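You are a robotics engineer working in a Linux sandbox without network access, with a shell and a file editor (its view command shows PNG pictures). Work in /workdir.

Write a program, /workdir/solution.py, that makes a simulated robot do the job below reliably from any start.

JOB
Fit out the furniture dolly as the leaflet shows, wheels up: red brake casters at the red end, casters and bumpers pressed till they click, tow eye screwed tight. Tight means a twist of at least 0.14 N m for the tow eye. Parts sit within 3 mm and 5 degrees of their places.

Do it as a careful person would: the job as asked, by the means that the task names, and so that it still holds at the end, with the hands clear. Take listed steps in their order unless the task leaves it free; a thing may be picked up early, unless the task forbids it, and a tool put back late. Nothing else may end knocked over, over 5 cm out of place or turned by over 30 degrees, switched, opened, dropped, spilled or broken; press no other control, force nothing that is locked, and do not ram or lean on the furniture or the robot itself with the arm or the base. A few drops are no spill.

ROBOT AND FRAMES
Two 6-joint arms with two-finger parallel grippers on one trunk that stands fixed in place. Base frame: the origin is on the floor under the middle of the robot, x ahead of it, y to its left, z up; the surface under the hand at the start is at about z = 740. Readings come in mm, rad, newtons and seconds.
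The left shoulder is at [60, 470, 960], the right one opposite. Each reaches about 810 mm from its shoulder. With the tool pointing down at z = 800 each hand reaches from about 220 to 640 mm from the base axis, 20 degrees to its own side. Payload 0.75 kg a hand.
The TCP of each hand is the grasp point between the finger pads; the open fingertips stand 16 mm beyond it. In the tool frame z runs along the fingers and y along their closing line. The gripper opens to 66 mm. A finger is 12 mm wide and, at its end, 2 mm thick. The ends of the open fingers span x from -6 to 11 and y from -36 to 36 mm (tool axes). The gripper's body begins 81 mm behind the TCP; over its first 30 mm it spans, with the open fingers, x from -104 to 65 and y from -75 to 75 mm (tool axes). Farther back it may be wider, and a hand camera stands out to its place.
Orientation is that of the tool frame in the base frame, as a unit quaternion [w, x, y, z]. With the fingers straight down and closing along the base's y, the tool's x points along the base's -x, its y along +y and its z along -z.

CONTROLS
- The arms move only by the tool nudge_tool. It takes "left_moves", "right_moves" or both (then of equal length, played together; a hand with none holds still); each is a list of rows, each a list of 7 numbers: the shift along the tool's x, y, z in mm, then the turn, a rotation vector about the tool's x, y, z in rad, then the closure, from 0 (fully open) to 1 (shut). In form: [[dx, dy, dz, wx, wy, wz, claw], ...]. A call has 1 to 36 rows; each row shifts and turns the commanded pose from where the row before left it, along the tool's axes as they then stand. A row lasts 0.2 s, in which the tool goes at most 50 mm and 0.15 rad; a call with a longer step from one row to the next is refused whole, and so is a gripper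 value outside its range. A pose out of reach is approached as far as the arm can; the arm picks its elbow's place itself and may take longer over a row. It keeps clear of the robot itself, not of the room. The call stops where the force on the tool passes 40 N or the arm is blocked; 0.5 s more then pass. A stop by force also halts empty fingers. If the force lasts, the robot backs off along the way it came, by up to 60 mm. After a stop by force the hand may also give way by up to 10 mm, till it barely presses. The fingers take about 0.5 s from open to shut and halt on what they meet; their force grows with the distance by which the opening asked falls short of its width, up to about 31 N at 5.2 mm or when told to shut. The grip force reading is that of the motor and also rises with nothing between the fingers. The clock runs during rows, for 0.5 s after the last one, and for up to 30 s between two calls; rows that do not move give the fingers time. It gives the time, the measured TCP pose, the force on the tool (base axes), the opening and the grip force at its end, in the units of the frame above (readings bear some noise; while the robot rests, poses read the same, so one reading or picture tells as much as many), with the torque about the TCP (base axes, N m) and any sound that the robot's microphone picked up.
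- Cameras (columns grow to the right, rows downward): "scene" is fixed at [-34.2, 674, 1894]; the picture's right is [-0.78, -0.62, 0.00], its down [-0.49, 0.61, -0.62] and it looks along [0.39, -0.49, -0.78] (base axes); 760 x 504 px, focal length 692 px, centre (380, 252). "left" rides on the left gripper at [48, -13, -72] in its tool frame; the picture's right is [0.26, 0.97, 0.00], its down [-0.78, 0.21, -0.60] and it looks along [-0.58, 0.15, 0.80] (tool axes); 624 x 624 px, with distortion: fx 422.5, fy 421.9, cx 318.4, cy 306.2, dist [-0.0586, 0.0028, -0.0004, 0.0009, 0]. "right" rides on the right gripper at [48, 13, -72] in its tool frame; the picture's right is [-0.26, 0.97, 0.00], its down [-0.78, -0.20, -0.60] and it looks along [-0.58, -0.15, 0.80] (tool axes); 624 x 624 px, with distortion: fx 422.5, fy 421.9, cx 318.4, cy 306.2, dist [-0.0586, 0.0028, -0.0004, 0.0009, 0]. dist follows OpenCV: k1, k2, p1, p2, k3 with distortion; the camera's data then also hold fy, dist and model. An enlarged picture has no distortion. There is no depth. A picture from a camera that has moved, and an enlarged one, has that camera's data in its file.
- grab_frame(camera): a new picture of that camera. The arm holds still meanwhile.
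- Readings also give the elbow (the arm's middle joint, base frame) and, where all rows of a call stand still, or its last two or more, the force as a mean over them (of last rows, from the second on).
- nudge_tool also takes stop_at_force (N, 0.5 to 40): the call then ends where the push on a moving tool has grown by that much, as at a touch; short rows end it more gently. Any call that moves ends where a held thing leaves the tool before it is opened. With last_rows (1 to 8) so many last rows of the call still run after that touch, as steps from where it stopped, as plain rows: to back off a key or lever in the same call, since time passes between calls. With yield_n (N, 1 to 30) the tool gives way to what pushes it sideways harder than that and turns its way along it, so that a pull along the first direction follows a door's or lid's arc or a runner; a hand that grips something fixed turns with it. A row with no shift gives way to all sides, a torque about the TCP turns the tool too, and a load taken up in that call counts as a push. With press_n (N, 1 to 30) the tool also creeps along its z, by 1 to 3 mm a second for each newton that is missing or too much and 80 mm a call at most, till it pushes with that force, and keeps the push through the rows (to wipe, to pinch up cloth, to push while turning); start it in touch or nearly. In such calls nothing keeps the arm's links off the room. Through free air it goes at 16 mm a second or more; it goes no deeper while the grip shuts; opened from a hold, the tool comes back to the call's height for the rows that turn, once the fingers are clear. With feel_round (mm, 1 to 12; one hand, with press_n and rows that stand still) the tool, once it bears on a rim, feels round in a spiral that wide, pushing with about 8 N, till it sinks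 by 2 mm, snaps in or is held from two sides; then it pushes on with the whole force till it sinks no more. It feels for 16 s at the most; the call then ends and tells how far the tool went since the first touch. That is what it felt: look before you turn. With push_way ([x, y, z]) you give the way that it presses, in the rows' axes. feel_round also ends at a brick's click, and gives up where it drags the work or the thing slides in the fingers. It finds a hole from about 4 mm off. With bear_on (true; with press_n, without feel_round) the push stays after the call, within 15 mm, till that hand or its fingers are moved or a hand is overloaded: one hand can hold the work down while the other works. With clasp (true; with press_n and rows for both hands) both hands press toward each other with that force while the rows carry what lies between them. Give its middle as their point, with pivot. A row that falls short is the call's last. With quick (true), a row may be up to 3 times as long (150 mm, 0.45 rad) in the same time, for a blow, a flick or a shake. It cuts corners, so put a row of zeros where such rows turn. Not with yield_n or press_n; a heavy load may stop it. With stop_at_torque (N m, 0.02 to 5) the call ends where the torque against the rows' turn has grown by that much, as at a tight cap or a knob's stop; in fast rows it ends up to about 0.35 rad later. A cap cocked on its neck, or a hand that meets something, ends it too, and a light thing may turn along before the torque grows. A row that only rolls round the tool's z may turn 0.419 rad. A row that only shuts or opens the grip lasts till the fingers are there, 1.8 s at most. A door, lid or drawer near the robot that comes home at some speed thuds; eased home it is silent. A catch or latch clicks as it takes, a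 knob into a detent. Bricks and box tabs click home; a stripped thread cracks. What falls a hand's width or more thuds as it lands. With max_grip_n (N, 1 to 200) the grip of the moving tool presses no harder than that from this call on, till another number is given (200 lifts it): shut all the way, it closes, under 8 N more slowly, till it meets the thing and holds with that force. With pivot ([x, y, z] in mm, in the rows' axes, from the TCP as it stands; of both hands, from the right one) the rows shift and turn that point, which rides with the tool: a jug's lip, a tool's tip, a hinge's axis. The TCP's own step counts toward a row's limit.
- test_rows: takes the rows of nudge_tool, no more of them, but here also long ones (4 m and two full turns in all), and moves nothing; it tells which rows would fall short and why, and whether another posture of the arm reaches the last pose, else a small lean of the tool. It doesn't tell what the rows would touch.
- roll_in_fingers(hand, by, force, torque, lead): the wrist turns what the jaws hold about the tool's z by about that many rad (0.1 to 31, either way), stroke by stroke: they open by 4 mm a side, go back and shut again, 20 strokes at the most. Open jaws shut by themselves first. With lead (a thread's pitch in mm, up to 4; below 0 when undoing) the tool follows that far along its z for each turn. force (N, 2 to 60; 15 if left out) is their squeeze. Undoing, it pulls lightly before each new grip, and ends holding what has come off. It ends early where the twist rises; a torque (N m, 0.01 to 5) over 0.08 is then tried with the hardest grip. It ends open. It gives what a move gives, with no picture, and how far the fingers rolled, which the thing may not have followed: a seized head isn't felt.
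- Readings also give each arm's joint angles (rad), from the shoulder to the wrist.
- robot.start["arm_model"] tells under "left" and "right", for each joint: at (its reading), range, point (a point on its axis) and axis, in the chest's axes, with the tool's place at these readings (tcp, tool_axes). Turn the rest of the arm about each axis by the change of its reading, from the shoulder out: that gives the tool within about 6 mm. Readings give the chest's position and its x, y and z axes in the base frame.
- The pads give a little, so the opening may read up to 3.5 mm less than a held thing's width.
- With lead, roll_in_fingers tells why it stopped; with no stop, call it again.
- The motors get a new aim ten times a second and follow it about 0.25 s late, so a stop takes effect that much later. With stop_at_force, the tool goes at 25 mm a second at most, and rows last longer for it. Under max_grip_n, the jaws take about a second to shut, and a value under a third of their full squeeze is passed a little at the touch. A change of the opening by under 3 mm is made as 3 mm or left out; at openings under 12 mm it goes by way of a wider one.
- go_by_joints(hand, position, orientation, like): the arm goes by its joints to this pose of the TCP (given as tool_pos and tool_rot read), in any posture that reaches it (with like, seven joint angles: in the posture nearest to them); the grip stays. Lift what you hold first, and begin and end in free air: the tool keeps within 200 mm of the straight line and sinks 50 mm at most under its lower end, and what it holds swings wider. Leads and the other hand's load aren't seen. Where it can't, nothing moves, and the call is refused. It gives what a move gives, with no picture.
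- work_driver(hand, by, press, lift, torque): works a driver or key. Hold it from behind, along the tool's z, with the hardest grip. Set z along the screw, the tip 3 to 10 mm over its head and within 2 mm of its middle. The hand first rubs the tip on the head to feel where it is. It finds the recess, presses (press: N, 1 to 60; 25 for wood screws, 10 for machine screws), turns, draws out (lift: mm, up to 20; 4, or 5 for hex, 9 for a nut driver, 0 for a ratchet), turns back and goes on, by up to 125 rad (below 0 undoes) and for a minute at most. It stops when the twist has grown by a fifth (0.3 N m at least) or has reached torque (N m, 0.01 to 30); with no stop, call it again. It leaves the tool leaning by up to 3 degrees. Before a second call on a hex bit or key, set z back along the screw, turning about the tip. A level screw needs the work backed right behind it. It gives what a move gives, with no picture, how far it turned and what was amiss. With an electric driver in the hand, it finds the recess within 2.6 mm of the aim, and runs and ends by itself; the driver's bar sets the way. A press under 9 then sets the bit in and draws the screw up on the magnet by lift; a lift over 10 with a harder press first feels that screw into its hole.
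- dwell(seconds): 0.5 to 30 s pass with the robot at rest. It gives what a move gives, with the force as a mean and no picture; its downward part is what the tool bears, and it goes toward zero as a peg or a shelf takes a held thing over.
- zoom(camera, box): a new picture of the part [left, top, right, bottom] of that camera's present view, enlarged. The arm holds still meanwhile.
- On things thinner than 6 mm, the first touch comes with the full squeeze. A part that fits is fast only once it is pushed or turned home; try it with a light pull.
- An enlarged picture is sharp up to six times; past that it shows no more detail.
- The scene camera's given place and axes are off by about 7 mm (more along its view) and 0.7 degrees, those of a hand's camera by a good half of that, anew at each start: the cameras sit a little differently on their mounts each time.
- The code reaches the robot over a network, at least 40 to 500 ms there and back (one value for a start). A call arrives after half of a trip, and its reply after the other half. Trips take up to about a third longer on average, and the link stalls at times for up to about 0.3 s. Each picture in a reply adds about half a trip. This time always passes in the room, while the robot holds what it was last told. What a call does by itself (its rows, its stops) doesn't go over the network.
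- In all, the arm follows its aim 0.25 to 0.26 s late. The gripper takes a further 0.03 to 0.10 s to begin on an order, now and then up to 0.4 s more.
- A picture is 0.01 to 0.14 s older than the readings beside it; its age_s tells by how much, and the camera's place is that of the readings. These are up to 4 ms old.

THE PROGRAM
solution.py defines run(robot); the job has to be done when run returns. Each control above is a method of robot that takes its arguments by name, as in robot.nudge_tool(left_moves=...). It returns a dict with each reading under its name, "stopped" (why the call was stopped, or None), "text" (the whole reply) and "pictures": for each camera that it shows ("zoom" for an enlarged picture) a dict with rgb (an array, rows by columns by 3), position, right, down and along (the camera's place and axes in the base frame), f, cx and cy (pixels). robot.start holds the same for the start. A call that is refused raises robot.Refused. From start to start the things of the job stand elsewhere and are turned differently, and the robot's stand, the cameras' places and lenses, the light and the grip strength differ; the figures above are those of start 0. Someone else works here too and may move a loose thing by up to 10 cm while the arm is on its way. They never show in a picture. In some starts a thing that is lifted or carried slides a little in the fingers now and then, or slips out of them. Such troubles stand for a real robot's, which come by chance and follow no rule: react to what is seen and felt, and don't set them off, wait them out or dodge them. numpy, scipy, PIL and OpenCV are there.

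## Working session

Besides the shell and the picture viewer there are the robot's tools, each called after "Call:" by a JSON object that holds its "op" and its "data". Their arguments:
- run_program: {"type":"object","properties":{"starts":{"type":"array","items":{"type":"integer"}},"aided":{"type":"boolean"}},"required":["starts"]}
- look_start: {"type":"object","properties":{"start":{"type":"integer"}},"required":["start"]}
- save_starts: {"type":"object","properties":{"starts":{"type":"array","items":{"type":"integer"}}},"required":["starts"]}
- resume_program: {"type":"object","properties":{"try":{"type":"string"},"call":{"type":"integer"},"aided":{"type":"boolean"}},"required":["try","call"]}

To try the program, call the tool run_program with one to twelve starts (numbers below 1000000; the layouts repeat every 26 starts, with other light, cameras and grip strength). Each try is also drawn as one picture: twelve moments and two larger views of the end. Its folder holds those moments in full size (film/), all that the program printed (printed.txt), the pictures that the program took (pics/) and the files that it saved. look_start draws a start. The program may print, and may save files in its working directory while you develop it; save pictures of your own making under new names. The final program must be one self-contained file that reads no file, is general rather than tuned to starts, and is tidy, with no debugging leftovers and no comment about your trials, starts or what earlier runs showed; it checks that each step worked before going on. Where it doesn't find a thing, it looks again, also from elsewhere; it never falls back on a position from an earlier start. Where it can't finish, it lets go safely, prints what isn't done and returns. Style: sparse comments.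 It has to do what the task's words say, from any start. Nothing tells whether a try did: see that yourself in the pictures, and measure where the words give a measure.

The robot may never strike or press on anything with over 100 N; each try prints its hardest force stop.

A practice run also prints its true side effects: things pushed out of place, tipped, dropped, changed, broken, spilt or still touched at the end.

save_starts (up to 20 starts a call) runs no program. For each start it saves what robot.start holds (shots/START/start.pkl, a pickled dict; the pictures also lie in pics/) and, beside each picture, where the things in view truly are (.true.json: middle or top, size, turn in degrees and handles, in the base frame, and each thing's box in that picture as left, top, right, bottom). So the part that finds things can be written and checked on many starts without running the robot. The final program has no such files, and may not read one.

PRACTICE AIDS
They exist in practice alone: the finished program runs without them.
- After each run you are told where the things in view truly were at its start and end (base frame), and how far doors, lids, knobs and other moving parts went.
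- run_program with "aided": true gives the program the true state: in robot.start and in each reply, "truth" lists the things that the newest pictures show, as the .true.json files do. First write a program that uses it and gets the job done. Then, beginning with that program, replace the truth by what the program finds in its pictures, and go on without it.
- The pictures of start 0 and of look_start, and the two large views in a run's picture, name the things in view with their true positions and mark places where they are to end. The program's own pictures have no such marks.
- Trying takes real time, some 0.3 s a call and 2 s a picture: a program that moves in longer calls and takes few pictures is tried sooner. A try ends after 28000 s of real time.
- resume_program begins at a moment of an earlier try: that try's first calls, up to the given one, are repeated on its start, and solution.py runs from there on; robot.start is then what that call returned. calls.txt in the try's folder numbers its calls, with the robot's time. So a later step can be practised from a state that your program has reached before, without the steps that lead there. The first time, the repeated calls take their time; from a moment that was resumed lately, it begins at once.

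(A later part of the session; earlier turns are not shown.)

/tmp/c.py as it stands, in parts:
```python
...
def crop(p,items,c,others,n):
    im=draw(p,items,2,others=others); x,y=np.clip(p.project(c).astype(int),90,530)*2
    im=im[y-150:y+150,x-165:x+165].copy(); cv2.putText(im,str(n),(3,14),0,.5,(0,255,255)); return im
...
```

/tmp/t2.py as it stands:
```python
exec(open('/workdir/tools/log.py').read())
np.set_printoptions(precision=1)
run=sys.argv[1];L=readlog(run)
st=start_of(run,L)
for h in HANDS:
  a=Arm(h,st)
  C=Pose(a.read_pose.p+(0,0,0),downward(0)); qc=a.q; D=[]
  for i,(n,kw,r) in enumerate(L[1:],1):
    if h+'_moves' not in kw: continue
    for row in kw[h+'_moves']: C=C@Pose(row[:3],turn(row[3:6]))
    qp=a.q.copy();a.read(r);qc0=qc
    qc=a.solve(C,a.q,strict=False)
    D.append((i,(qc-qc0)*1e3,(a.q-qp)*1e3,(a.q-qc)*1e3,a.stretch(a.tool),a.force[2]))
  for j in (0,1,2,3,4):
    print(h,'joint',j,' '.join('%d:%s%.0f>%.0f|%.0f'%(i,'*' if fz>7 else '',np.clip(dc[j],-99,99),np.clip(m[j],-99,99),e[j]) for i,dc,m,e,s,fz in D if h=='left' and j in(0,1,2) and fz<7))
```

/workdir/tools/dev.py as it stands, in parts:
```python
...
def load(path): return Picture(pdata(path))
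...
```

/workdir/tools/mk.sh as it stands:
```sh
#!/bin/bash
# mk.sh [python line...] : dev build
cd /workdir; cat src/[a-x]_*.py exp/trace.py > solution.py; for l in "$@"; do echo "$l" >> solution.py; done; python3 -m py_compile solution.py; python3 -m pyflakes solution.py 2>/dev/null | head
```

```bash
cd /workdir; ls runs/023_start14/pics/*.png | head -30 | xargs -n1 basename | tr '\n' ' '; cat tools/mont.py
```

```text
000_left.png 000_right.png 000_scene.png 003_scene.png 004_zoom.png 005_zoom.png 006_zoom.png 009_left.png 011_left.png 014_left.png 016_left.png 019_left.png 021_left.png 024_left.png 026_left.png 029_left.png 033_right.png 036_right.png 038_right.png 041_right.png 044_right.png 046_right.png 049_right.png 051_right.png 054_right.png 057_right.png 060_right.png 062_right.png 066_left.png 070_right.png import sys
from PIL import Image, ImageDraw
# mont.py cols scale files...
cols=int(sys.argv[1]); sc=float(sys.argv[2]); ims=[Image.open(f).convert('RGB') for f in sys.argv[3:]]
ims=[i.resize((int(i.width*sc),int(i.height*sc)),Image.LANCZOS) for i in ims]
w=max(i.width for i in ims);h=max(i.height for i in ims)
W=Image.new('RGB',(w*cols,h*((len(ims)+cols-1)//cols)))
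for k,i in enumerate(ims):
    ImageDraw.Draw(i).text((3,3),sys.argv[3+k].split('/')[-1],fill=(0,255,255)); W.paste(i,(k%cols*w,k//cols*h))
W.save('/tmp/a.png')
```

Call:
{"op": "save_starts", "data": {"starts": [13,14,15,17]}}

```text
shots/13: start.pkl, pics/000_scene.true.json, pics/000_right.true.json, pics/000_left.true.json
shots/14: start.pkl, pics/000_scene.true.json, pics/000_right.true.json, pics/000_left.true.json
shots/15: start.pkl, pics/000_scene.true.json, pics/000_right.true.json, pics/000_left.true.json
shots/17: start.pkl, pics/000_scene.true.json, pics/000_right.true.json, pics/000_left.true.json
```

```bash
cd /workdir; python3 - <<'E'
import json,glob,numpy as np,cv2
from PIL import Image,ImageDraw
T={14:(425,-216,775),15:(569,-345,767),17:(536,-300,776)}
for s in (13,14,15,17):
    for f in glob.glob(f'shots/{s}/pics/000_scene.true.json'):
        d=json.load(open(f)); d=d if isinstance(d,list) else d.get('things',d)
        for t in d:
            if 'caster' in t['name'] and 'bush' not in t['name'] or 'tray' in t['name']: print(s,{k:v for k,v in t.items() if k!='box'})
W=Image.new('RGB',(1320,660))
for r,(s,p) in enumerate(T.items()):
    c=[]
    for f in sorted(glob.glob(f'runs/023_start{s}/pics/*right.json')):
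        d=json.load(open(f)); R=np.array([d['right'],d['down'],d['along']]); v=R@(np.array(p)-d['position'])
        n=int(f.split('/')[-1][:3])
        u=v[:2]/v[2]*d['f']+(d['cx'],d['cy'])
        if v[2]>0 and 60<u[0]<560 and 60<u[1]<330 and (s!=14 or n<450): c.append((v[2],f,u))
    c.sort(key=lambda x:x[0])
    for k,(z,f,u) in enumerate(c[:18:3]):
        h=75*422/z; im=Image.open(f[:-4]+'png').convert('RGB').crop((int(u[0]-h),int(u[1]-h),int(u[0]+h),int(u[1]+h))).resize((220,220),Image.LANCZOS)
        ImageDraw.Draw(im).text((2,2),f'{s} '+f.split('/')[-1][:-5],fill=(0,255,255)); W.paste(im,(k*220,r*220))
W.save('/tmp/a.png')
E
```

```text
13 {'name': 'plain caster', 'centre': [463.0, -202.0, 756.0], 'size': [37.0, 32.0, 80.0], 'yaw': 84.0, 'tilt': 93, 'foot_top_z': [737.0, 774.0]}
13 {'name': 'plain caster', 'centre': [482.0, -366.0, 784.0], 'size': [37.0, 32.0, 80.0], 'yaw': 3.0, 'tilt': 0, 'foot_top_z': [744.0, 824.0]}
13 {'name': 'brake caster', 'centre': [569.0, -292.0, 784.0], 'size': [56.0, 32.0, 80.0], 'yaw': 3.0, 'tilt': 0, 'foot_top_z': [744.0, 824.0]}
13 {'name': 'brake caster', 'centre': [572.0, -362.0, 784.0], 'size': [56.0, 32.0, 80.0], 'yaw': 3.0, 'tilt': 0, 'foot_top_z': [744.0, 824.0]}
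13 {'name': 'caster wheel', 'centre': [497.0, -194.0, 753.0], 'moves': 'turns', 'axis': [0.06, 0.01, 1.0], 'pivot': [497.0, -194.0, 753.0], 'now': 0.0, 'shut_open': [0.0, 360.0]}
13 {'name': 'caster wheel', 'centre': [494.0, -366.0, 817.0], 'moves': 'turns', 'axis': [-0.04, 1.0, 0.0], 'pivot': [494.0, -366.0, 817.0], 'now': -0.0, 'shut_open': [0.0, 360.0]}
13 {'name': 'caster wheel', 'centre': [571.0, -292.0, 817.0], 'moves': 'turns', 'axis': [-0.04, 1.0, 0.0], 'pivot': [571.0, -292.0, 817.0], 'now': 0.0, 'shut_open': [0.0, 360.0]}
14 {'name': 'plain caster', 'centre': [425.0, -216.0, 775.0], 'size': [37.0, 32.0, 80.0], 'yaw': -94.0, 'tilt': 31, 'foot_top_z': [728.0, 822.0]}
14 {'name': 'plain caster', 'centre': [481.0, -387.0, 756.0], 'size': [37.0, 32.0, 80.0], 'yaw': 54.0, 'tilt': 93, 'foot_top_z': [737.0, 774.0]}
14 {'name': 'brake caster', 'centre': [532.0, -255.0, 784.0], 'size': [56.0, 32.0, 80.0], 'yaw': 0.0, 'tilt': 0, 'foot_top_z': [744.0, 824.0]}
14 {'name': 'brake caster', 'centre': [532.0, -325.0, 784.0], 'size': [56.0, 32.0, 80.0], 'yaw': 0.0, 'tilt': 0, 'foot_top_z': [744.0, 824.0]}
14 {'name': 'caster wheel', 'centre': [435.0, -240.0, 799.0], 'moves': 'turns', 'axis': [0.94, 0.08, -0.33], 'pivot': [435.0, -240.0, 799.0], 'now': -2.8, 'shut_open': [0.0, 360.0]}
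14 {'name': 'caster wheel', 'centre': [534.0, -255.0, 817.0], 'moves': 'turns', 'axis': [0.0, 1.0, 0.0], 'pivot': [534.0, -255.0, 817.0], 'now': 0.0, 'shut_open': [0.0, 360.0]}
14 {'name': 'caster wheel', 'centre': [534.0, -325.0, 817.0], 'moves': 'turns', 'axis': [0.0, 1.0, 0.0], 'pivot': [534.0, -325.0, 817.0], 'now': 0.0, 'shut_open': [0.0, 360.0]}
14 {'name': 'caster block', 'centre': [480.0, -290.0, 757.0], 'size': [120.0, 140.0, 34.0], 'yaw': -90.0, 'tilt': 0, 'foot_top_z': [740.0, 774.0]}
15 {'name': 'plain caster', 'centre': [493.0, -205.0, 784.0], 'size': [37.0, 32.0, 80.0], 'yaw': 0.0, 'tilt': 0, 'foot_top_z': [744.0, 824.0]}
15 {'name': 'plain caster', 'centre': [493.0, -275.0, 784.0], 'size': [37.0, 32.0, 80.0], 'yaw': 0.0, 'tilt': 0, 'foot_top_z': [744.0, 824.0]}
15 {'name': 'brake caster', 'centre': [582.0, -205.0, 784.0], 'size': [56.0, 32.0, 80.0], 'yaw': 0.0, 'tilt': 0, 'foot_top_z': [744.0, 824.0]}
15 {'name': 'brake caster', 'centre': [569.0, -345.0, 767.0], 'size': [56.0, 32.0, 80.0], 'yaw': -119.0, 'tilt': 39, 'foot_top_z': [716.0, 818.0]}
15 {'name': 'caster wheel', 'centre': [504.0, -205.0, 817.0], 'moves': 'turns', 'axis': [0.0, 1.0, 0.0], 'pivot': [504.0, -205.0, 817.0], 'now': -0.0, 'shut_open': [0.0, 360.0]}
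15 {'name': 'caster wheel', 'centre': [504.0, -275.0, 817.0], 'moves': 'turns', 'axis': [0.0, 1.0, 0.0], 'pivot': [504.0, -275.0, 817.0], 'now': -0.0, 'shut_open': [0.0, 360.0]}
15 {'name': 'caster wheel', 'centre': [584.0, -205.0, 817.0], 'moves': 'turns', 'axis': [0.0, 1.0, 0.0], 'pivot': [584.0, -205.0, 817.0], 'now': 0.0, 'shut_open': [0.0, 360.0]}
15 {'name': 'caster block', 'centre': [530.0, -240.0, 757.0], 'size': [120.0, 140.0, 34.0], 'yaw': -90.0, 'tilt': 0, 'foot_top_z': [740.0, 774.0]}
17 {'name': 'plain caster', 'centre': [575.0, -197.0, 784.0], 'size': [37.0, 32.0, 80.0], 'yaw': -26.0, 'tilt': 0, 'foot_top_z': [744.0, 824.0]}
17 {'name': 'plain caster', 'centre': [536.0, -300.0, 776.0], 'size': [37.0, 32.0, 80.0], 'yaw': 70.0, 'tilt': 30, 'foot_top_z': [729.0, 822.0]}
17 {'name': 'brake caster', 'centre': [655.0, -236.0, 784.0], 'size': [56.0, 32.0, 80.0], 'yaw': -26.0, 'tilt': 0, 'foot_top_z': [744.0, 824.0]}
17 {'name': 'brake caster', 'centre': [624.0, -299.0, 784.0], 'size': [56.0, 32.0, 80.0], 'yaw': -26.0, 'tilt': 0, 'foot_top_z': [744.0, 824.0]}
17 {'name': 'caster wheel', 'centre': [585.0, -202.0, 817.0], 'moves': 'turns', 'axis': [0.44, 0.9, 0.0], 'pivot': [585.0, -202.0, 817.0], 'now': -0.0, 'shut_open': [0.0, 360.0]}
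17 {'name': 'caster wheel', 'centre': [555.0, -282.0, 799.0], 'moves': 'turns', 'axis': [-0.84, 0.45, 0.31], 'pivot': [555.0, -282.0, 799.0], 'now': -0.3, 'shut_open': [0.0, 360.0]}
17 {'name': 'caster block', 'centre': [593.0, -245.0, 757.0], 'size': [120.0, 140.0, 34.0], 'yaw': -116.0, 'tilt': 0, 'foot_top_z': [740.0, 774.0]}
```

View /tmp/a.png

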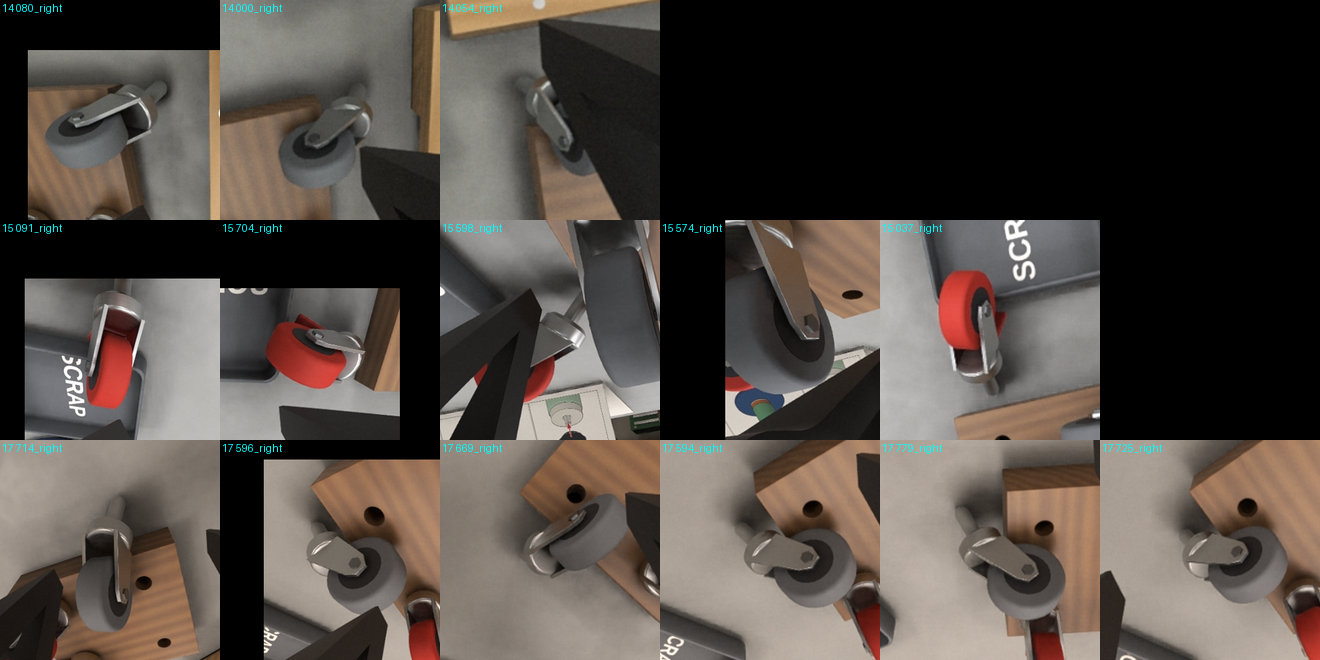

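```bash
cd /workdir; cat tools/t2.py tools/fake.py exp/e10.py; sed -n '120,200p' exp/trace.py; python3 tools/mont.py 3 0.7 $(ls runs/023_start14/pics/*right.png | tail -22 | head -3) $(ls runs/023_start14/pics/*zoom.png | tail -3)
```

```text
exec(open('/workdir/tools/fake.py').read())
_b=Looker.take_in; ACC=[]
def take_in(self,pool,views,bar):
    n=len(self.world.things); _b(self,pool,views,bar)
Fake.search=lambda self,kinds,views,pool: self.world.missing() and print('   SEARCH',self.world.missing(),sorted([(round(float(self.belief(f,views)[0]),2),f.kind,np.round(self.error(f.kind,f.fit.pose)).tolist()) for f in pool],reverse=True)[:3])
_bel=Looker.belief; B={}
def belief(self,find,views):
    r=_bel(self,find,views); B[find]=(r[0],self.error(find.kind,r[1])); return r
Fake.belief=belief
for s in map(int,sys.argv[1:]):
    j=Fake(f'019_start{s}'); t0=time.process_time(); B.clear(); j.survey()
    tr=[(round(float(b),2),f.kind) for f,(b,e) in B.items() if any(norm(t.middle-f.middle)<10 and t.kind==f.kind for t in j.world.things) and e[0]<9 and f.kind!='tray' and abs(e[1])<12 and abs(e[2])<12]
    fa=[(round(float(b),2),f.kind,np.round(e).astype(int).tolist()) for f,(b,e) in B.items() if not(e[0]<9 and abs(e[1])<12 and abs(e[2])<12) and f.kind!='tray']
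    print(s,'cpu %.0f'%(time.process_time()-t0),j.report(),'\n    lowest true',sorted(tr)[:2],'highest false',sorted(fa)[-2:],flush=True)
    w=j.world; pickle.dump(([(t.kind,t.pose.p,t.pose.R) for t in w.things],w.front,w.left,w.clear,w.beyond,j.body.state.copy()),open(f'/tmp/world{s}.pkl','wb'))
exec(open('/workdir/tools/log.py').read())
cv2.setNumThreads(1)
KIND={'dolly frame':'frame','caster bushing':'bushing','end bumper':'bumper','tow eye':'eye','scrap tray':'tray'}
MID={'frame':(0,0,20),'bushing':(0,0,-9),'bumper':(0,0,13),'eye':(0,0,14.5),'plain caster':(2.5,0,10),'brake caster':(12,0,10),'tray':(0,0,14),'bushing block':(0,0,17),'caster block':(0,0,17)}
class Fake(Job):
    """replays the pictures of a survey-data run"""
    def __init__(s,run):
        L=readlog(run)
        class R: start=start_of(run,L)
        super().__init__(R); s.shots=pictures_of(run,L); s.k=0; s.extra=0
        T={}
        for _,_,d in L:
            for t in d.get('truth',[]): T[(t['name'],tuple(np.round(np.array(t['centre'])/10)))]=t
        s.T=[dict(t,kind=KIND.get(t['name'],t['name'])) for t in T.values() if KIND.get(t['name'],t['name']) in MID]
        s.body.photo=s.photo
    def goto(s,k):
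        s.k=k
        for a in s.arms.values(): a.read(s.shots[k][2])
    def send(s,places,hands=HANDS):
        if places is PARK: s.goto(0)
    def travel(s,arm,goal,opening=None):
        d=[norm(goal.p-x[2][arm.name+'_tool_pos'])+100*norm(rotvec(goal.R.T@qR(x[2][arm.name+'_tool_rot']))) if x[1]==arm.name else 1e9 for x in s.shots]
        s.extra+=min(d)>45; s.goto(int(np.argmin(d)))
    def photo(s,camera,box=None):
        if box is not None: s.k+=1
        f,c=s.shots[s.k][:2]; assert c==camera,(c,camera)
        p=s.body.develop(c,pdata(f)); p.number=s.k; return p
    def error(s,kind,pose):
        c=pose@MID[kind]; d,k=min([(norm(c-t['centre']),k) for k,t in enumerate(s.T) if t['kind']==kind]+[(999,0)]); t=s.T[k]
        per={'bumper':180,'eye':180,'caster block':180,'tray':180}.get(kind,360)
        dy=0 if kind=='bushing' else (pose.yaw/DEG-t['yaw']+per/2)%per-per/2
        return d,dy,tilt_of(pose.R)/DEG-(t.get('tilt') or 0)
    def report(s):
        bad=[]; worst=0
        for kind,pose in [('frame',s.body.frame)]+[(t.kind,t.pose) for t in s.world.things]:
            d,dy,dt=s.error(kind,pose)
            if d>10 and kind!='tray' or abs(dy)>8 and kind!='tray' or abs(dt)>7: bad.append('%s d%.0f yaw%.0f tilt%.0f'%(kind,d,dy,dt))
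        return 'frame %.1f missing %s edges %.0f %.0f extra %d %s'%(s.error('frame',s.body.frame)[0],s.world.missing(WANTED),s.world.front,s.world.left,s.extra,bad)
STARTS=[26,34,53,54,55,56,57,58,59,61,62,63]
SWEEP = [(420, 320, 1040, 0, -30), (540, 320, 1000, -90, -30), (460, 320, 1040, -120, -30), (500, 80, 1000, -30, 15), (340, 200, 1040, 90, -30)]
def run(robot):
    global SPY
    SPY = Spy(robot); job = Job(SPY); body = job.body
    for hand in HANDS: body.calibrate_mount(body.develop(hand, body.first_pictures[hand]))
    job.scene_views()
    for hand, side in SIDE.items():
        arm = job.arms[hand]
        for x, y, z, yaw, tilt in SWEEP + [CALIBRATION_VIEWS[k] for k in (2, 0, 1, 3)]:
            job.make_room_for(arm)
            job.travel(arm, Pose((x, y * side, z), downward(yaw * side * DEG, tilt * DEG)))
            body.photo(hand)
class _P(pickle.Pickler):
    def persistent_id(s, o):
        if isinstance(o, Spy): return 'robot'
        if isinstance(o, type) and globals().get(o.__name__) is o and o.__module__.startswith(('<', '__main__', 'solution')): return o.__name__
def load_state(name, robot):
    u = type('U', (pickle.Unpickler,), {'persistent_load': lambda s, k: robot if k == 'robot' else globals()[k]})
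    return u(open(name, 'rb')).load()
_fill = Job.fill_one
def fill_one(self, step):
    LOG('=== fill', step[0].kind, 'cpu %.0f' % _time.process_time())
    with open('state%04d.pkl' % SPY.n, 'wb') as f: _P(f).dump(self)
    if step[0].kind == STOP_AT: raise SystemExit
    _fill(self, step)
Job.fill_one = fill_one
_run, _Job, STOP_AT, RESUME = run, Job, None, None
def run(robot):
    global SPY, Job
    SPY = Spy(robot)
    if RESUME:
        job = load_state(RESUME, SPY); SPY.n = int(RESUME[-8:-4])
        for h, arm in job.arms.items(): arm.errors = job.body.state[Body.SLOTS[h]]
        job.survey = lambda: None; Job = lambda robot: job
        _P.persistent_id = (lambda f: lambda s, o: '_Job' if o is _Job else 'none' if o is job.survey else f(s, o))(_P.persistent_id)
    try: _run(SPY)
    except SystemExit: pass
    except Exception: LOG(traceback.format_exc()); raise
    import resource; LOG('END cpu %.0f rss %d' % (_time.process_time(), resource.getrusage(0).ru_maxrss // 1024))
none = None
```

View /tmp/a.png

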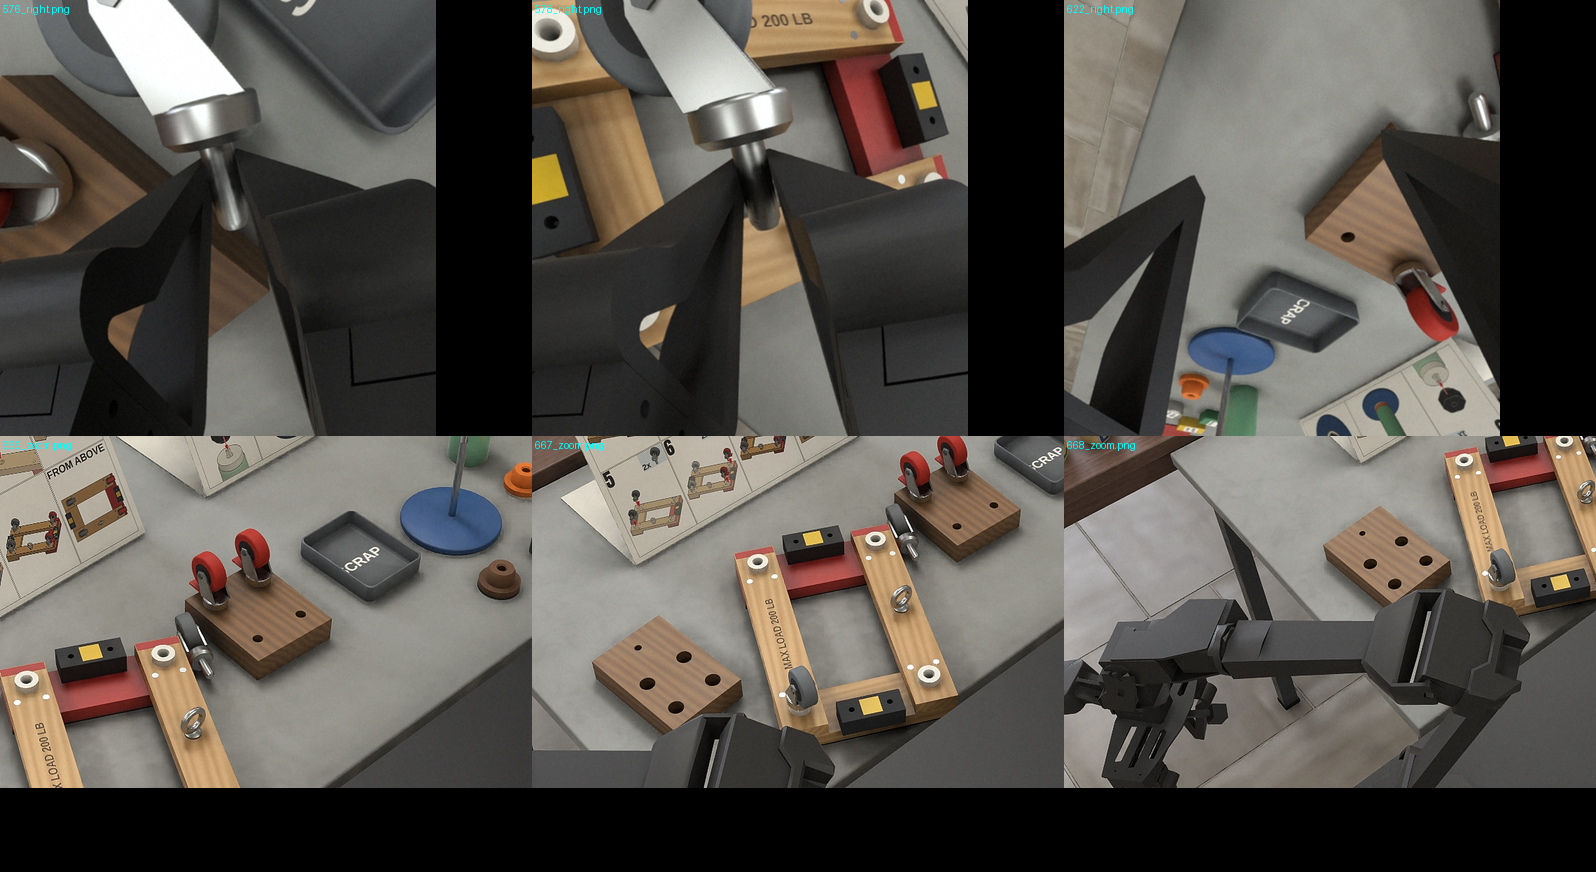

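```bash
cd /workdir; tools/mk.sh "STOP_AT='bumper'"; cat tools/log.py tools/rp.py | head -70
```

```text
exec(open('/workdir/tools/dev.py').read())
def readlog(run):
    L=[];f=open(f'/workdir/runs/{run}/log.pkl','rb')
    while True:
        try: L.append(pickle.load(f))
        except EOFError: return L
def start_of(run,L):
    s=dict(L[0][2]); s['pictures']={c:pdata(f'/workdir/runs/{run}/pics/000_{c}') for c in ('scene','left','right')}; return s
def pictures_of(run,L):
    """[(file, camera, last readings, reply)] of all pictures taken by grab_frame/zoom"""
    files=sorted(f for f in glob.glob(f'/workdir/runs/{run}/pics/*.png') if not os.path.basename(f).startswith('000')); out=[]; last=L[0][2]; k=0
    for name,kw,d in L[1:]:
        if 'left_tool_pos' in d: last=d
        if name in('grab_frame','zoom'): out.append((files[k],kw['camera'],last,d)); k+=1
    return out
def body_of(run,L):
    class R: start=start_of(run,L)
    return Body(R)
exec(open('/workdir/tools/log.py').read())
import functools
getlog=functools.lru_cache(None)(readlog)
def job_at(run,n):
    f=max(f for f in glob.glob(f'/workdir/runs/{run}/state*.pkl') if int(f[-8:-4])<=n)
    u=type('U',(pickle.Unpickler,),{'persistent_load':lambda s,k:None if k in('robot','none') else globals()[k.strip('_')]})
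    job=u(open(f,'rb')).load()
    for h,arm in job.arms.items(): arm.errors=job.body.state[Body.SLOTS[h]]
    return job
@functools.lru_cache(None)
def picfiles(run):
    L=getlog(run); files=sorted((f for f in glob.glob(f'/workdir/runs/{run}/pics/*.png') if not os.path.basename(f).startswith('000')),key=lambda f:int(os.path.basename(f).split('_')[0]))
    return dict(zip([n for n,(c,k,d) in enumerate(L) if c in('grab_frame','zoom')],files))
def pic_at(job,run,n):
    L=getlog(run); last=next(d for c,k,d in L[n::-1] if 'left_tool_pos' in d)
    for a in job.arms.values(): a.read(last)
    return job.body.develop(L[n][1]['camera'],pdata(picfiles(run)[n]))
def truth_at(run,n,name=''):
    return [t for t in getlog(run)[n][2].get('truth',[]) if name in t['name']]
```

Call:
{"op": "run_program", "data": {"starts": [40,41,43,66,67,69], "aided": true}}

```text
start 40: the program ran to its end; ended at 273 s after 95 calls; force stops 0; side effects: none; picture: runs/025_start40/film.png
truly, at the start (base frame, mm): dolly frame middle [527.0, -50.0, 760.0], turned -1.0 degrees; caster bushing middle [302.0, 247.0, 759.0], turned -138.0 degrees; caster bushing middle [285.0, -52.0, 759.0], turned 42.0 degrees; caster bushing middle [284.0, 43.0, 759.0], turned -77.0 degrees; caster bushing middle [650.0, 140.0, 759.0], turned 179.0 degrees; plain caster middle [425.0, -216.0, 775.0], turned -94.0 degrees; plain caster middle [481.0, -387.0, 756.0], turned 54.0 degrees; brake caster middle [532.0, -255.0, 784.0], turned 0.0 degrees; brake caster middle [532.0, -325.0, 784.0], turned 0.0 degrees; end bumper middle [348.0, 165.0, 753.0], turned 126.0 degrees; end bumper middle [311.0, -218.0, 753.0], turned 16.0 degrees; tow eye middle [557.0, 212.0, 789.0], turned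 -83.0 degrees; caster wheel middle [435.0, -240.0, 799.0], turned to -2.8 degrees (shut 0.0, open 360.0); caster wheel middle [534.0, -255.0, 817.0], turned to 0.0 degrees (shut 0.0, open 360.0); caster wheel middle [534.0, -325.0, 817.0], turned to 0.0 degrees (shut 0.0, open 360.0); caster block middle [480.0, -290.0, 757.0], turned -90.0 degrees
truly, at the end (base frame, mm): dolly frame middle [527.0, -50.0, 760.0], turned -1.0 degrees; caster bushing middle [302.0, 247.0, 759.0], turned -138.0 degrees; caster bushing middle [650.0, 140.0, 759.0], turned 179.0 degrees; plain caster middle [425.0, -216.0, 775.0], turned -94.0 degrees; plain caster middle [481.0, -387.0, 756.0], turned 54.0 degrees; brake caster middle [532.0, -255.0, 784.0], turned 0.0 degrees; brake caster middle [532.0, -325.0, 784.0], turned 0.0 degrees; end bumper middle [348.0, 165.0, 753.0], turned 126.0 degrees; end bumper middle [311.0, -218.0, 753.0], turned 16.0 degrees; tow eye middle [557.0, 212.0, 789.0], turned -83.0 degrees; worn brake middle [330.0, -575.0, 756.0], turned 90.0 degrees; scrap tray middle [480.0, -472.0, 754.0], turned -90.0 degrees; caster wheel middle [435.0, -240.0, 799.0], turned to -2.8 degrees (shut 0.0, open 360.0); bushing block middle [503.0, 206.0, 757.0], turned -83.0 degrees; caster wheel middle [534.0, -325.0, 817.0], turned to 0.0 degrees (shut 0.0, open 360.0); caster wheel middle [515.0, -397.0, 753.0], turned to -0.3 degrees (shut 0.0, open 360.0)
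truly, parts that move: caster wheel turns from 0 (shut) to 360 (open) degrees: -2.8 at the start, -2.8 to -2.8 on the way, -2.8 at the end; caster wheel turns from 0 (shut) to 360 (open) degrees: 0 at the start, 0 to 0 on the way, 0 at the end; caster wheel turns from 0 (shut) to 360 (open) degrees: 0 at the start, 0 to 0 on the way, 0 at the end; caster wheel turns from 0 (shut) to 360 (open) degrees: -0.3 at the start, -2.8 to -0.3 on the way, -2.8 at the end; caster wheel turns from 0 (shut) to 360 (open) degrees: -0.3 at the start, -0.3 to -0.3 on the way, -0.3 at the end

start 41: the program ran to its end; ended at 222 s after 95 calls; force stops 0; side effects: none; picture: runs/025_start41/film.png
truly, at the start (base frame, mm): dolly frame middle [553.0, 11.0, 760.0], turned -97.0 degrees; caster bushing middle [663.0, 237.0, 759.0], turned -68.0 degrees; caster bushing middle [376.0, 134.0, 759.0], turned -147.0 degrees; caster bushing middle [310.0, 166.0, 759.0], turned -4.0 degrees; caster bushing middle [455.0, 360.0, 759.0], turned -24.0 degrees; plain caster middle [493.0, -205.0, 784.0], turned 0.0 degrees; plain caster middle [493.0, -275.0, 784.0], turned 0.0 degrees; brake caster middle [582.0, -205.0, 784.0], turned 0.0 degrees; brake caster middle [569.0, -345.0, 767.0], turned -119.0 degrees; end bumper middle [354.0, 270.0, 753.0], turned 134.0 degrees; end bumper middle [357.0, -159.0, 753.0], turned 166.0 degrees; tow eye middle [602.0, 260.0, 789.0], turned -92.0 degrees; bushing block middle [547.0, 262.0, 757.0], turned -92.0 degrees; caster wheel middle [504.0, -205.0, 817.0], turned to -0.0 degrees (shut 0.0, open 360.0); caster wheel middle [504.0, -275.0, 817.0], turned to -0.0 degrees (shut 0.0, open 360.0); caster wheel middle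 [584.0, -205.0, 817.0], turned to 0.0 degrees (shut 0.0, open 360.0)
truly, at the end (base frame, mm): dolly frame middle [553.0, 11.0, 760.0], turned -97.0 degrees; caster bushing middle [663.0, 237.0, 759.0], turned -68.0 degrees; caster bushing middle [376.0, 134.0, 759.0], turned -147.0 degrees; caster bushing middle [310.0, 166.0, 759.0], turned -4.0 degrees; caster bushing middle [455.0, 360.0, 759.0], turned -24.0 degrees; plain caster middle [493.0, -205.0, 784.0], turned 0.0 degrees; plain caster middle [493.0, -275.0, 784.0], turned 0.0 degrees; brake caster middle [582.0, -205.0, 784.0], turned 0.0 degrees; brake caster middle [569.0, -345.0, 767.0], turned -119.0 degrees; end bumper middle [354.0, 270.0, 753.0], turned 134.0 degrees; end bumper middle [357.0, -159.0, 753.0], turned 166.0 degrees; tow eye middle [602.0, 260.0, 789.0], turned -92.0 degrees; worn brake middle [380.0, -525.0, 756.0], turned 90.0 degrees; bushing block middle [547.0, 262.0, 757.0], turned -92.0 degrees; tension knob middle [380.0, -620.0, 752.0], turned 90.0 degrees; caster wheel middle [504.0, -275.0, 817.0], turned to -0.0 degrees (shut 0.0, open 360.0)
truly, parts that move: caster wheel turns from 0 (shut) to 360 (open) degrees: -0 at the start, -0 to -0 on the way, -0 at the end; caster wheel turns from 0 (shut) to 360 (open) degrees: -0 at the start, -0 to -0 on the way, -0 at the end; caster wheel turns from 0 (shut) to 360 (open) degrees: 0 at the start, 0 to 0 on the way, 0 at the end; caster wheel turns from 0 (shut) to 360 (open) degrees: -0 at the start, -0 to -0 on the way, -0 at the end; caster wheel turns from 0 (shut) to 360 (open) degrees: 2.5 at the start, 2.5 to 2.5 on the way, 2.5 at the end

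start 43: the program ran to its end; ended at 262 s after 95 calls; force stops 0; side effects: none; picture: runs/025_start43/film.png
truly, at the start (base frame, mm): dolly frame middle [555.0, 10.0, 760.0], turned -178.0 degrees; caster bushing middle [340.0, -53.0, 759.0], turned -172.0 degrees; caster bushing middle [366.0, 289.0, 759.0], turned -30.0 degrees; caster bushing middle [385.0, 225.0, 759.0], turned -85.0 degrees; caster bushing middle [612.0, 304.0, 759.0], turned 81.0 degrees; plain caster middle [575.0, -197.0, 784.0], turned -26.0 degrees; plain caster middle [536.0, -300.0, 776.0], turned 70.0 degrees; brake caster middle [655.0, -236.0, 784.0], turned -26.0 degrees; brake caster middle [624.0, -299.0, 784.0], turned -26.0 degrees; end bumper middle [361.0, 171.0, 753.0], turned -84.0 degrees; end bumper middle [436.0, -156.0, 753.0], turned 87.0 degrees; tow eye middle [607.0, 213.0, 789.0], turned -82.0 degrees; caster wheel middle [585.0, -202.0, 817.0], turned to -0.0 degrees (shut 0.0, open 360.0); caster wheel middle [555.0, -282.0, 799.0], turned to -0.3 degrees (shut 0.0, open 360.0); bushing block middle [553.0, 207.0, 757.0], turned -82.0 degrees; caster block middle [593.0, -245.0, 757.0], turned -116.0 degrees
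truly, at the end (base frame, mm): dolly frame middle [555.0, 10.0, 760.0], turned -178.0 degrees; caster bushing middle [366.0, 289.0, 759.0], turned -30.0 degrees; caster bushing middle [385.0, 225.0, 759.0], turned -85.0 degrees; caster bushing middle [612.0, 304.0, 759.0], turned 81.0 degrees; plain caster middle [575.0, -197.0, 784.0], turned -26.0 degrees; plain caster middle [536.0, -300.0, 776.0], turned 70.0 degrees; brake caster middle [655.0, -236.0, 784.0], turned -26.0 degrees; brake caster middle [624.0, -299.0, 784.0], turned -26.0 degrees; end bumper middle [361.0, 171.0, 753.0], turned -84.0 degrees; end bumper middle [436.0, -156.0, 753.0], turned 87.0 degrees; tow eye middle [607.0, 213.0, 789.0], turned -82.0 degrees; worn brake middle [380.0, -575.0, 756.0], turned 90.0 degrees; bushing block middle [553.0, 207.0, 757.0], turned -82.0 degrees; tension knob middle [380.0, -670.0, 752.0], turned 90.0 degrees; scrap tray middle [530.0, -472.0, 754.0], turned -90.0 degrees; caster wheel middle [555.0, -282.0, 799.0], turned to -0.3 degrees (shut 0.0, open 360.0)
truly, parts that move: caster wheel turns from 0 (shut) to 360 (open) degrees: -0 at the start, -0 to -0 on the way, -0 at the end; caster wheel turns from 0 (shut) to 360 (open) degrees: -0.3 at the start, -0.3 to -0.3 on the way, -0.3 at the end; caster wheel turns from 0 (shut) to 360 (open) degrees: 0 at the start, 0 to 0 on the way, 0 at the end; caster wheel turns from 0 (shut) to 360 (open) degrees: -0 at the start, -0.3 to -0 on the way, -0.3 at the end; caster wheel turns from 0 (shut) to 360 (open) degrees: 0 at the start, 0 to 0 on the way, 0 at the end

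start 66: the program ran to its end; ended at 267 s after 94 calls; force stops 0; side effects: none; picture: runs/025_start66/film.png
truly, at the start (base frame, mm): dolly frame middle [527.0, -51.0, 760.0], turned -1.0 degrees; caster bushing middle [302.0, 247.0, 759.0], turned -138.0 degrees; caster bushing middle [285.0, -52.0, 759.0], turned 42.0 degrees; caster bushing middle [284.0, 42.0, 759.0], turned -77.0 degrees; caster bushing middle [650.0, 140.0, 759.0], turned 179.0 degrees; plain caster middle [425.0, -216.0, 775.0], turned -94.0 degrees; plain caster middle [481.0, -387.0, 756.0], turned 54.0 degrees; brake caster middle [532.0, -255.0, 784.0], turned 0.0 degrees; brake caster middle [532.0, -325.0, 784.0], turned 0.0 degrees; end bumper middle [348.0, 165.0, 753.0], turned 126.0 degrees; end bumper middle [311.0, -218.0, 753.0], turned 16.0 degrees; tow eye middle [557.0, 212.0, 789.0], turned -83.0 degrees; caster wheel middle [435.0, -240.0, 799.0], turned to -2.8 degrees (shut 0.0, open 360.0); caster wheel middle [534.0, -255.0, 817.0], turned to 0.0 degrees (shut 0.0, open 360.0); caster wheel middle [534.0, -325.0, 817.0], turned to 0.0 degrees (shut 0.0, open 360.0); caster block middle [480.0, -290.0, 757.0], turned -90.0 degrees
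truly, at the end (base frame, mm): dolly frame middle [527.0, -51.0, 760.0], turned -1.0 degrees; caster bushing middle [302.0, 247.0, 759.0], turned -138.0 degrees; caster bushing middle [285.0, -52.0, 759.0], turned 42.0 degrees; caster bushing middle [284.0, 42.0, 759.0], turned -77.0 degrees; caster bushing middle [650.0, 140.0, 759.0], turned 179.0 degrees; plain caster middle [425.0, -216.0, 775.0], turned -94.0 degrees; plain caster middle [481.0, -387.0, 756.0], turned 54.0 degrees; brake caster middle [532.0, -255.0, 784.0], turned 0.0 degrees; brake caster middle [532.0, -325.0, 784.0], turned 0.0 degrees; end bumper middle [348.0, 165.0, 753.0], turned 126.0 degrees; end bumper middle [311.0, -218.0, 753.0], turned 16.0 degrees; tow eye middle [557.0, 212.0, 789.0], turned -83.0 degrees; caster wheel middle [534.0, -325.0, 817.0], turned to 0.0 degrees (shut 0.0, open 360.0); caster wheel middle [514.0, -397.0, 753.0], turned to -0.3 degrees (shut 0.0, open 360.0); scrap tray middle [480.0, -472.0, 754.0], turned -90.0 degrees; caster wheel middle [534.0, -255.0, 817.0], turned to 0.0 degrees (shut 0.0, open 360.0)
truly, parts that move: caster wheel turns from 0 (shut) to 360 (open) degrees: -2.8 at the start, -2.8 to -2.8 on the way, -2.8 at the end; caster wheel turns from 0 (shut) to 360 (open) degrees: 0 at the start, 0 to 0 on the way, 0 at the end; caster wheel turns from 0 (shut) to 360 (open) degrees: 0 at the start, 0 to 0 on the way, 0 at the end; caster wheel turns from 0 (shut) to 360 (open) degrees: -0.3 at the start, -2.8 to -0.3 on the way, -2.8 at the end; caster wheel turns from 0 (shut) to 360 (open) degrees: -0.3 at the start, -0.3 to -0.3 on the way, -0.3 at the end

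start 67: the program ran to its end; ended at 227 s after 87 calls; force stops 0; side effects: none; picture: runs/025_start67/film.png
truly, at the start (base frame, mm): dolly frame middle [553.0, 11.0, 760.0], turned -97.0 degrees; caster bushing middle [663.0, 237.0, 759.0], turned -68.0 degrees; caster bushing middle [376.0, 134.0, 759.0], turned -147.0 degrees; caster bushing middle [310.0, 166.0, 759.0], turned -4.0 degrees; caster bushing middle [455.0, 360.0, 759.0], turned -24.0 degrees; plain caster middle [493.0, -205.0, 784.0], turned 0.0 degrees; plain caster middle [493.0, -275.0, 784.0], turned 0.0 degrees; brake caster middle [582.0, -205.0, 784.0], turned 0.0 degrees; brake caster middle [569.0, -345.0, 767.0], turned -119.0 degrees; end bumper middle [354.0, 270.0, 753.0], turned 134.0 degrees; end bumper middle [357.0, -159.0, 753.0], turned 166.0 degrees; tow eye middle [602.0, 260.0, 789.0], turned -92.0 degrees; bushing block middle [547.0, 262.0, 757.0], turned -92.0 degrees; caster wheel middle [504.0, -205.0, 817.0], turned to -0.0 degrees (shut 0.0, open 360.0); caster wheel middle [504.0, -275.0, 817.0], turned to -0.0 degrees (shut 0.0, open 360.0); caster wheel middle [584.0, -205.0, 817.0], turned to 0.0 degrees (shut 0.0, open 360.0)
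truly, at the end (base frame, mm): dolly frame middle [553.0, 11.0, 760.0], turned -97.0 degrees; caster bushing middle [663.0, 237.0, 759.0], turned -68.0 degrees; caster bushing middle [376.0, 134.0, 759.0], turned -147.0 degrees; caster bushing middle [310.0, 166.0, 759.0], turned -4.0 degrees; caster bushing middle [455.0, 360.0, 759.0], turned -24.0 degrees; plain caster middle [493.0, -205.0, 784.0], turned 0.0 degrees; plain caster middle [493.0, -275.0, 784.0], turned 0.0 degrees; brake caster middle [582.0, -205.0, 784.0], turned 0.0 degrees; brake caster middle [569.0, -345.0, 767.0], turned -119.0 degrees; end bumper middle [354.0, 270.0, 753.0], turned 134.0 degrees; end bumper middle [357.0, -159.0, 753.0], turned 166.0 degrees; tow eye middle [602.0, 260.0, 789.0], turned -92.0 degrees; caster wheel middle [570.0, -367.0, 792.0], turned to 2.5 degrees (shut 0.0, open 360.0); scrap tray middle [530.0, -424.0, 754.0], turned -91.0 degrees; film dispenser stand middle [505.0, -575.0, 817.0], turned -90.0 degrees; caster wheel middle [504.0, -275.0, 817.0], turned to -0.0 degrees (shut 0.0, open 360.0)
truly, parts that move: caster wheel turns from 0 (shut) to 360 (open) degrees: -0 at the start, -0 to -0 on the way, -0 at the end; caster wheel turns from 0 (shut) to 360 (open) degrees: -0 at the start, -0 to -0 on the way, -0 at the end; caster wheel turns from 0 (shut) to 360 (open) degrees: 0 at the start, 0 to 0 on the way, 0 at the end; caster wheel turns from 0 (shut) to 360 (open) degrees: -0 at the start, -0 to 2.5 on the way, 2.5 at the end; caster wheel turns from 0 (shut) to 360 (open) degrees: 2.5 at the start, 2.5 to 2.5 on the way, 2.5 at the end

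start 69: the program ran to its end; ended at 295 s after 99 calls; force stops 0; side effects: none; picture: runs/025_start69/film.png
truly, at the start (base frame, mm): dolly frame middle [555.0, 10.0, 760.0], turned -178.0 degrees; caster bushing middle [340.0, -53.0, 759.0], turned -172.0 degrees; caster bushing middle [366.0, 289.0, 759.0], turned -30.0 degrees; caster bushing middle [385.0, 225.0, 759.0], turned -85.0 degrees; caster bushing middle [612.0, 304.0, 759.0], turned 81.0 degrees; plain caster middle [575.0, -197.0, 784.0], turned -26.0 degrees; plain caster middle [536.0, -300.0, 776.0], turned 70.0 degrees; brake caster middle [655.0, -236.0, 784.0], turned -26.0 degrees; brake caster middle [624.0, -299.0, 784.0], turned -26.0 degrees; end bumper middle [361.0, 171.0, 753.0], turned -84.0 degrees; end bumper middle [436.0, -156.0, 753.0], turned 87.0 degrees; tow eye middle [607.0, 213.0, 789.0], turned -82.0 degrees; caster wheel middle [585.0, -202.0, 817.0], turned to -0.0 degrees (shut 0.0, open 360.0); caster wheel middle [555.0, -282.0, 799.0], turned to -0.3 degrees (shut 0.0, open 360.0); bushing block middle [553.0, 207.0, 757.0], turned -82.0 degrees; caster block middle [593.0, -245.0, 757.0], turned -116.0 degrees
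truly, at the end (base frame, mm): dolly frame middle [555.0, 10.0, 760.0], turned -178.0 degrees; caster bushing middle [366.0, 289.0, 759.0], turned -30.0 degrees; caster bushing middle [385.0, 225.0, 759.0], turned -85.0 degrees; caster bushing middle [612.0, 304.0, 759.0], turned 81.0 degrees; plain caster middle [575.0, -197.0, 784.0], turned -26.0 degrees; plain caster middle [536.0, -300.0, 776.0], turned 70.0 degrees; brake caster middle [655.0, -236.0, 784.0], turned -26.0 degrees; brake caster middle [624.0, -299.0, 784.0], turned -26.0 degrees; end bumper middle [361.0, 171.0, 753.0], turned -84.0 degrees; tow eye middle [607.0, 213.0, 789.0], turned -82.0 degrees; caster wheel middle [626.0, -300.0, 817.0], turned to 0.0 degrees (shut 0.0, open 360.0); caster wheel middle [555.0, -282.0, 799.0], turned to -0.3 degrees (shut 0.0, open 360.0); caster wheel middle [657.0, -237.0, 817.0], turned to 0.0 degrees (shut 0.0, open 360.0); caster wheel middle [585.0, -202.0, 817.0], turned to -0.0 degrees (shut 0.0, open 360.0); caster block middle [593.0, -245.0, 757.0], turned -116.0 degrees; scrap tray middle [530.0, -472.0, 754.0], turned -90.0 degrees
truly, parts that move: caster wheel turns from 0 (shut) to 360 (open) degrees: -0 at the start, -0 to -0 on the way, -0 at the end; caster wheel turns from 0 (shut) to 360 (open) degrees: -0.3 at the start, -0.3 to -0.3 on the way, -0.3 at the end; caster wheel turns from 0 (shut) to 360 (open) degrees: 0 at the start, 0 to 0 on the way, 0 at the end; caster wheel turns from 0 (shut) to 360 (open) degrees: -0 at the start, -0.3 to -0 on the way, -0.3 at the end; caster wheel turns from 0 (shut) to 360 (open) degrees: 0 at the start, 0 to 0 on the way, 0 at the end
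```

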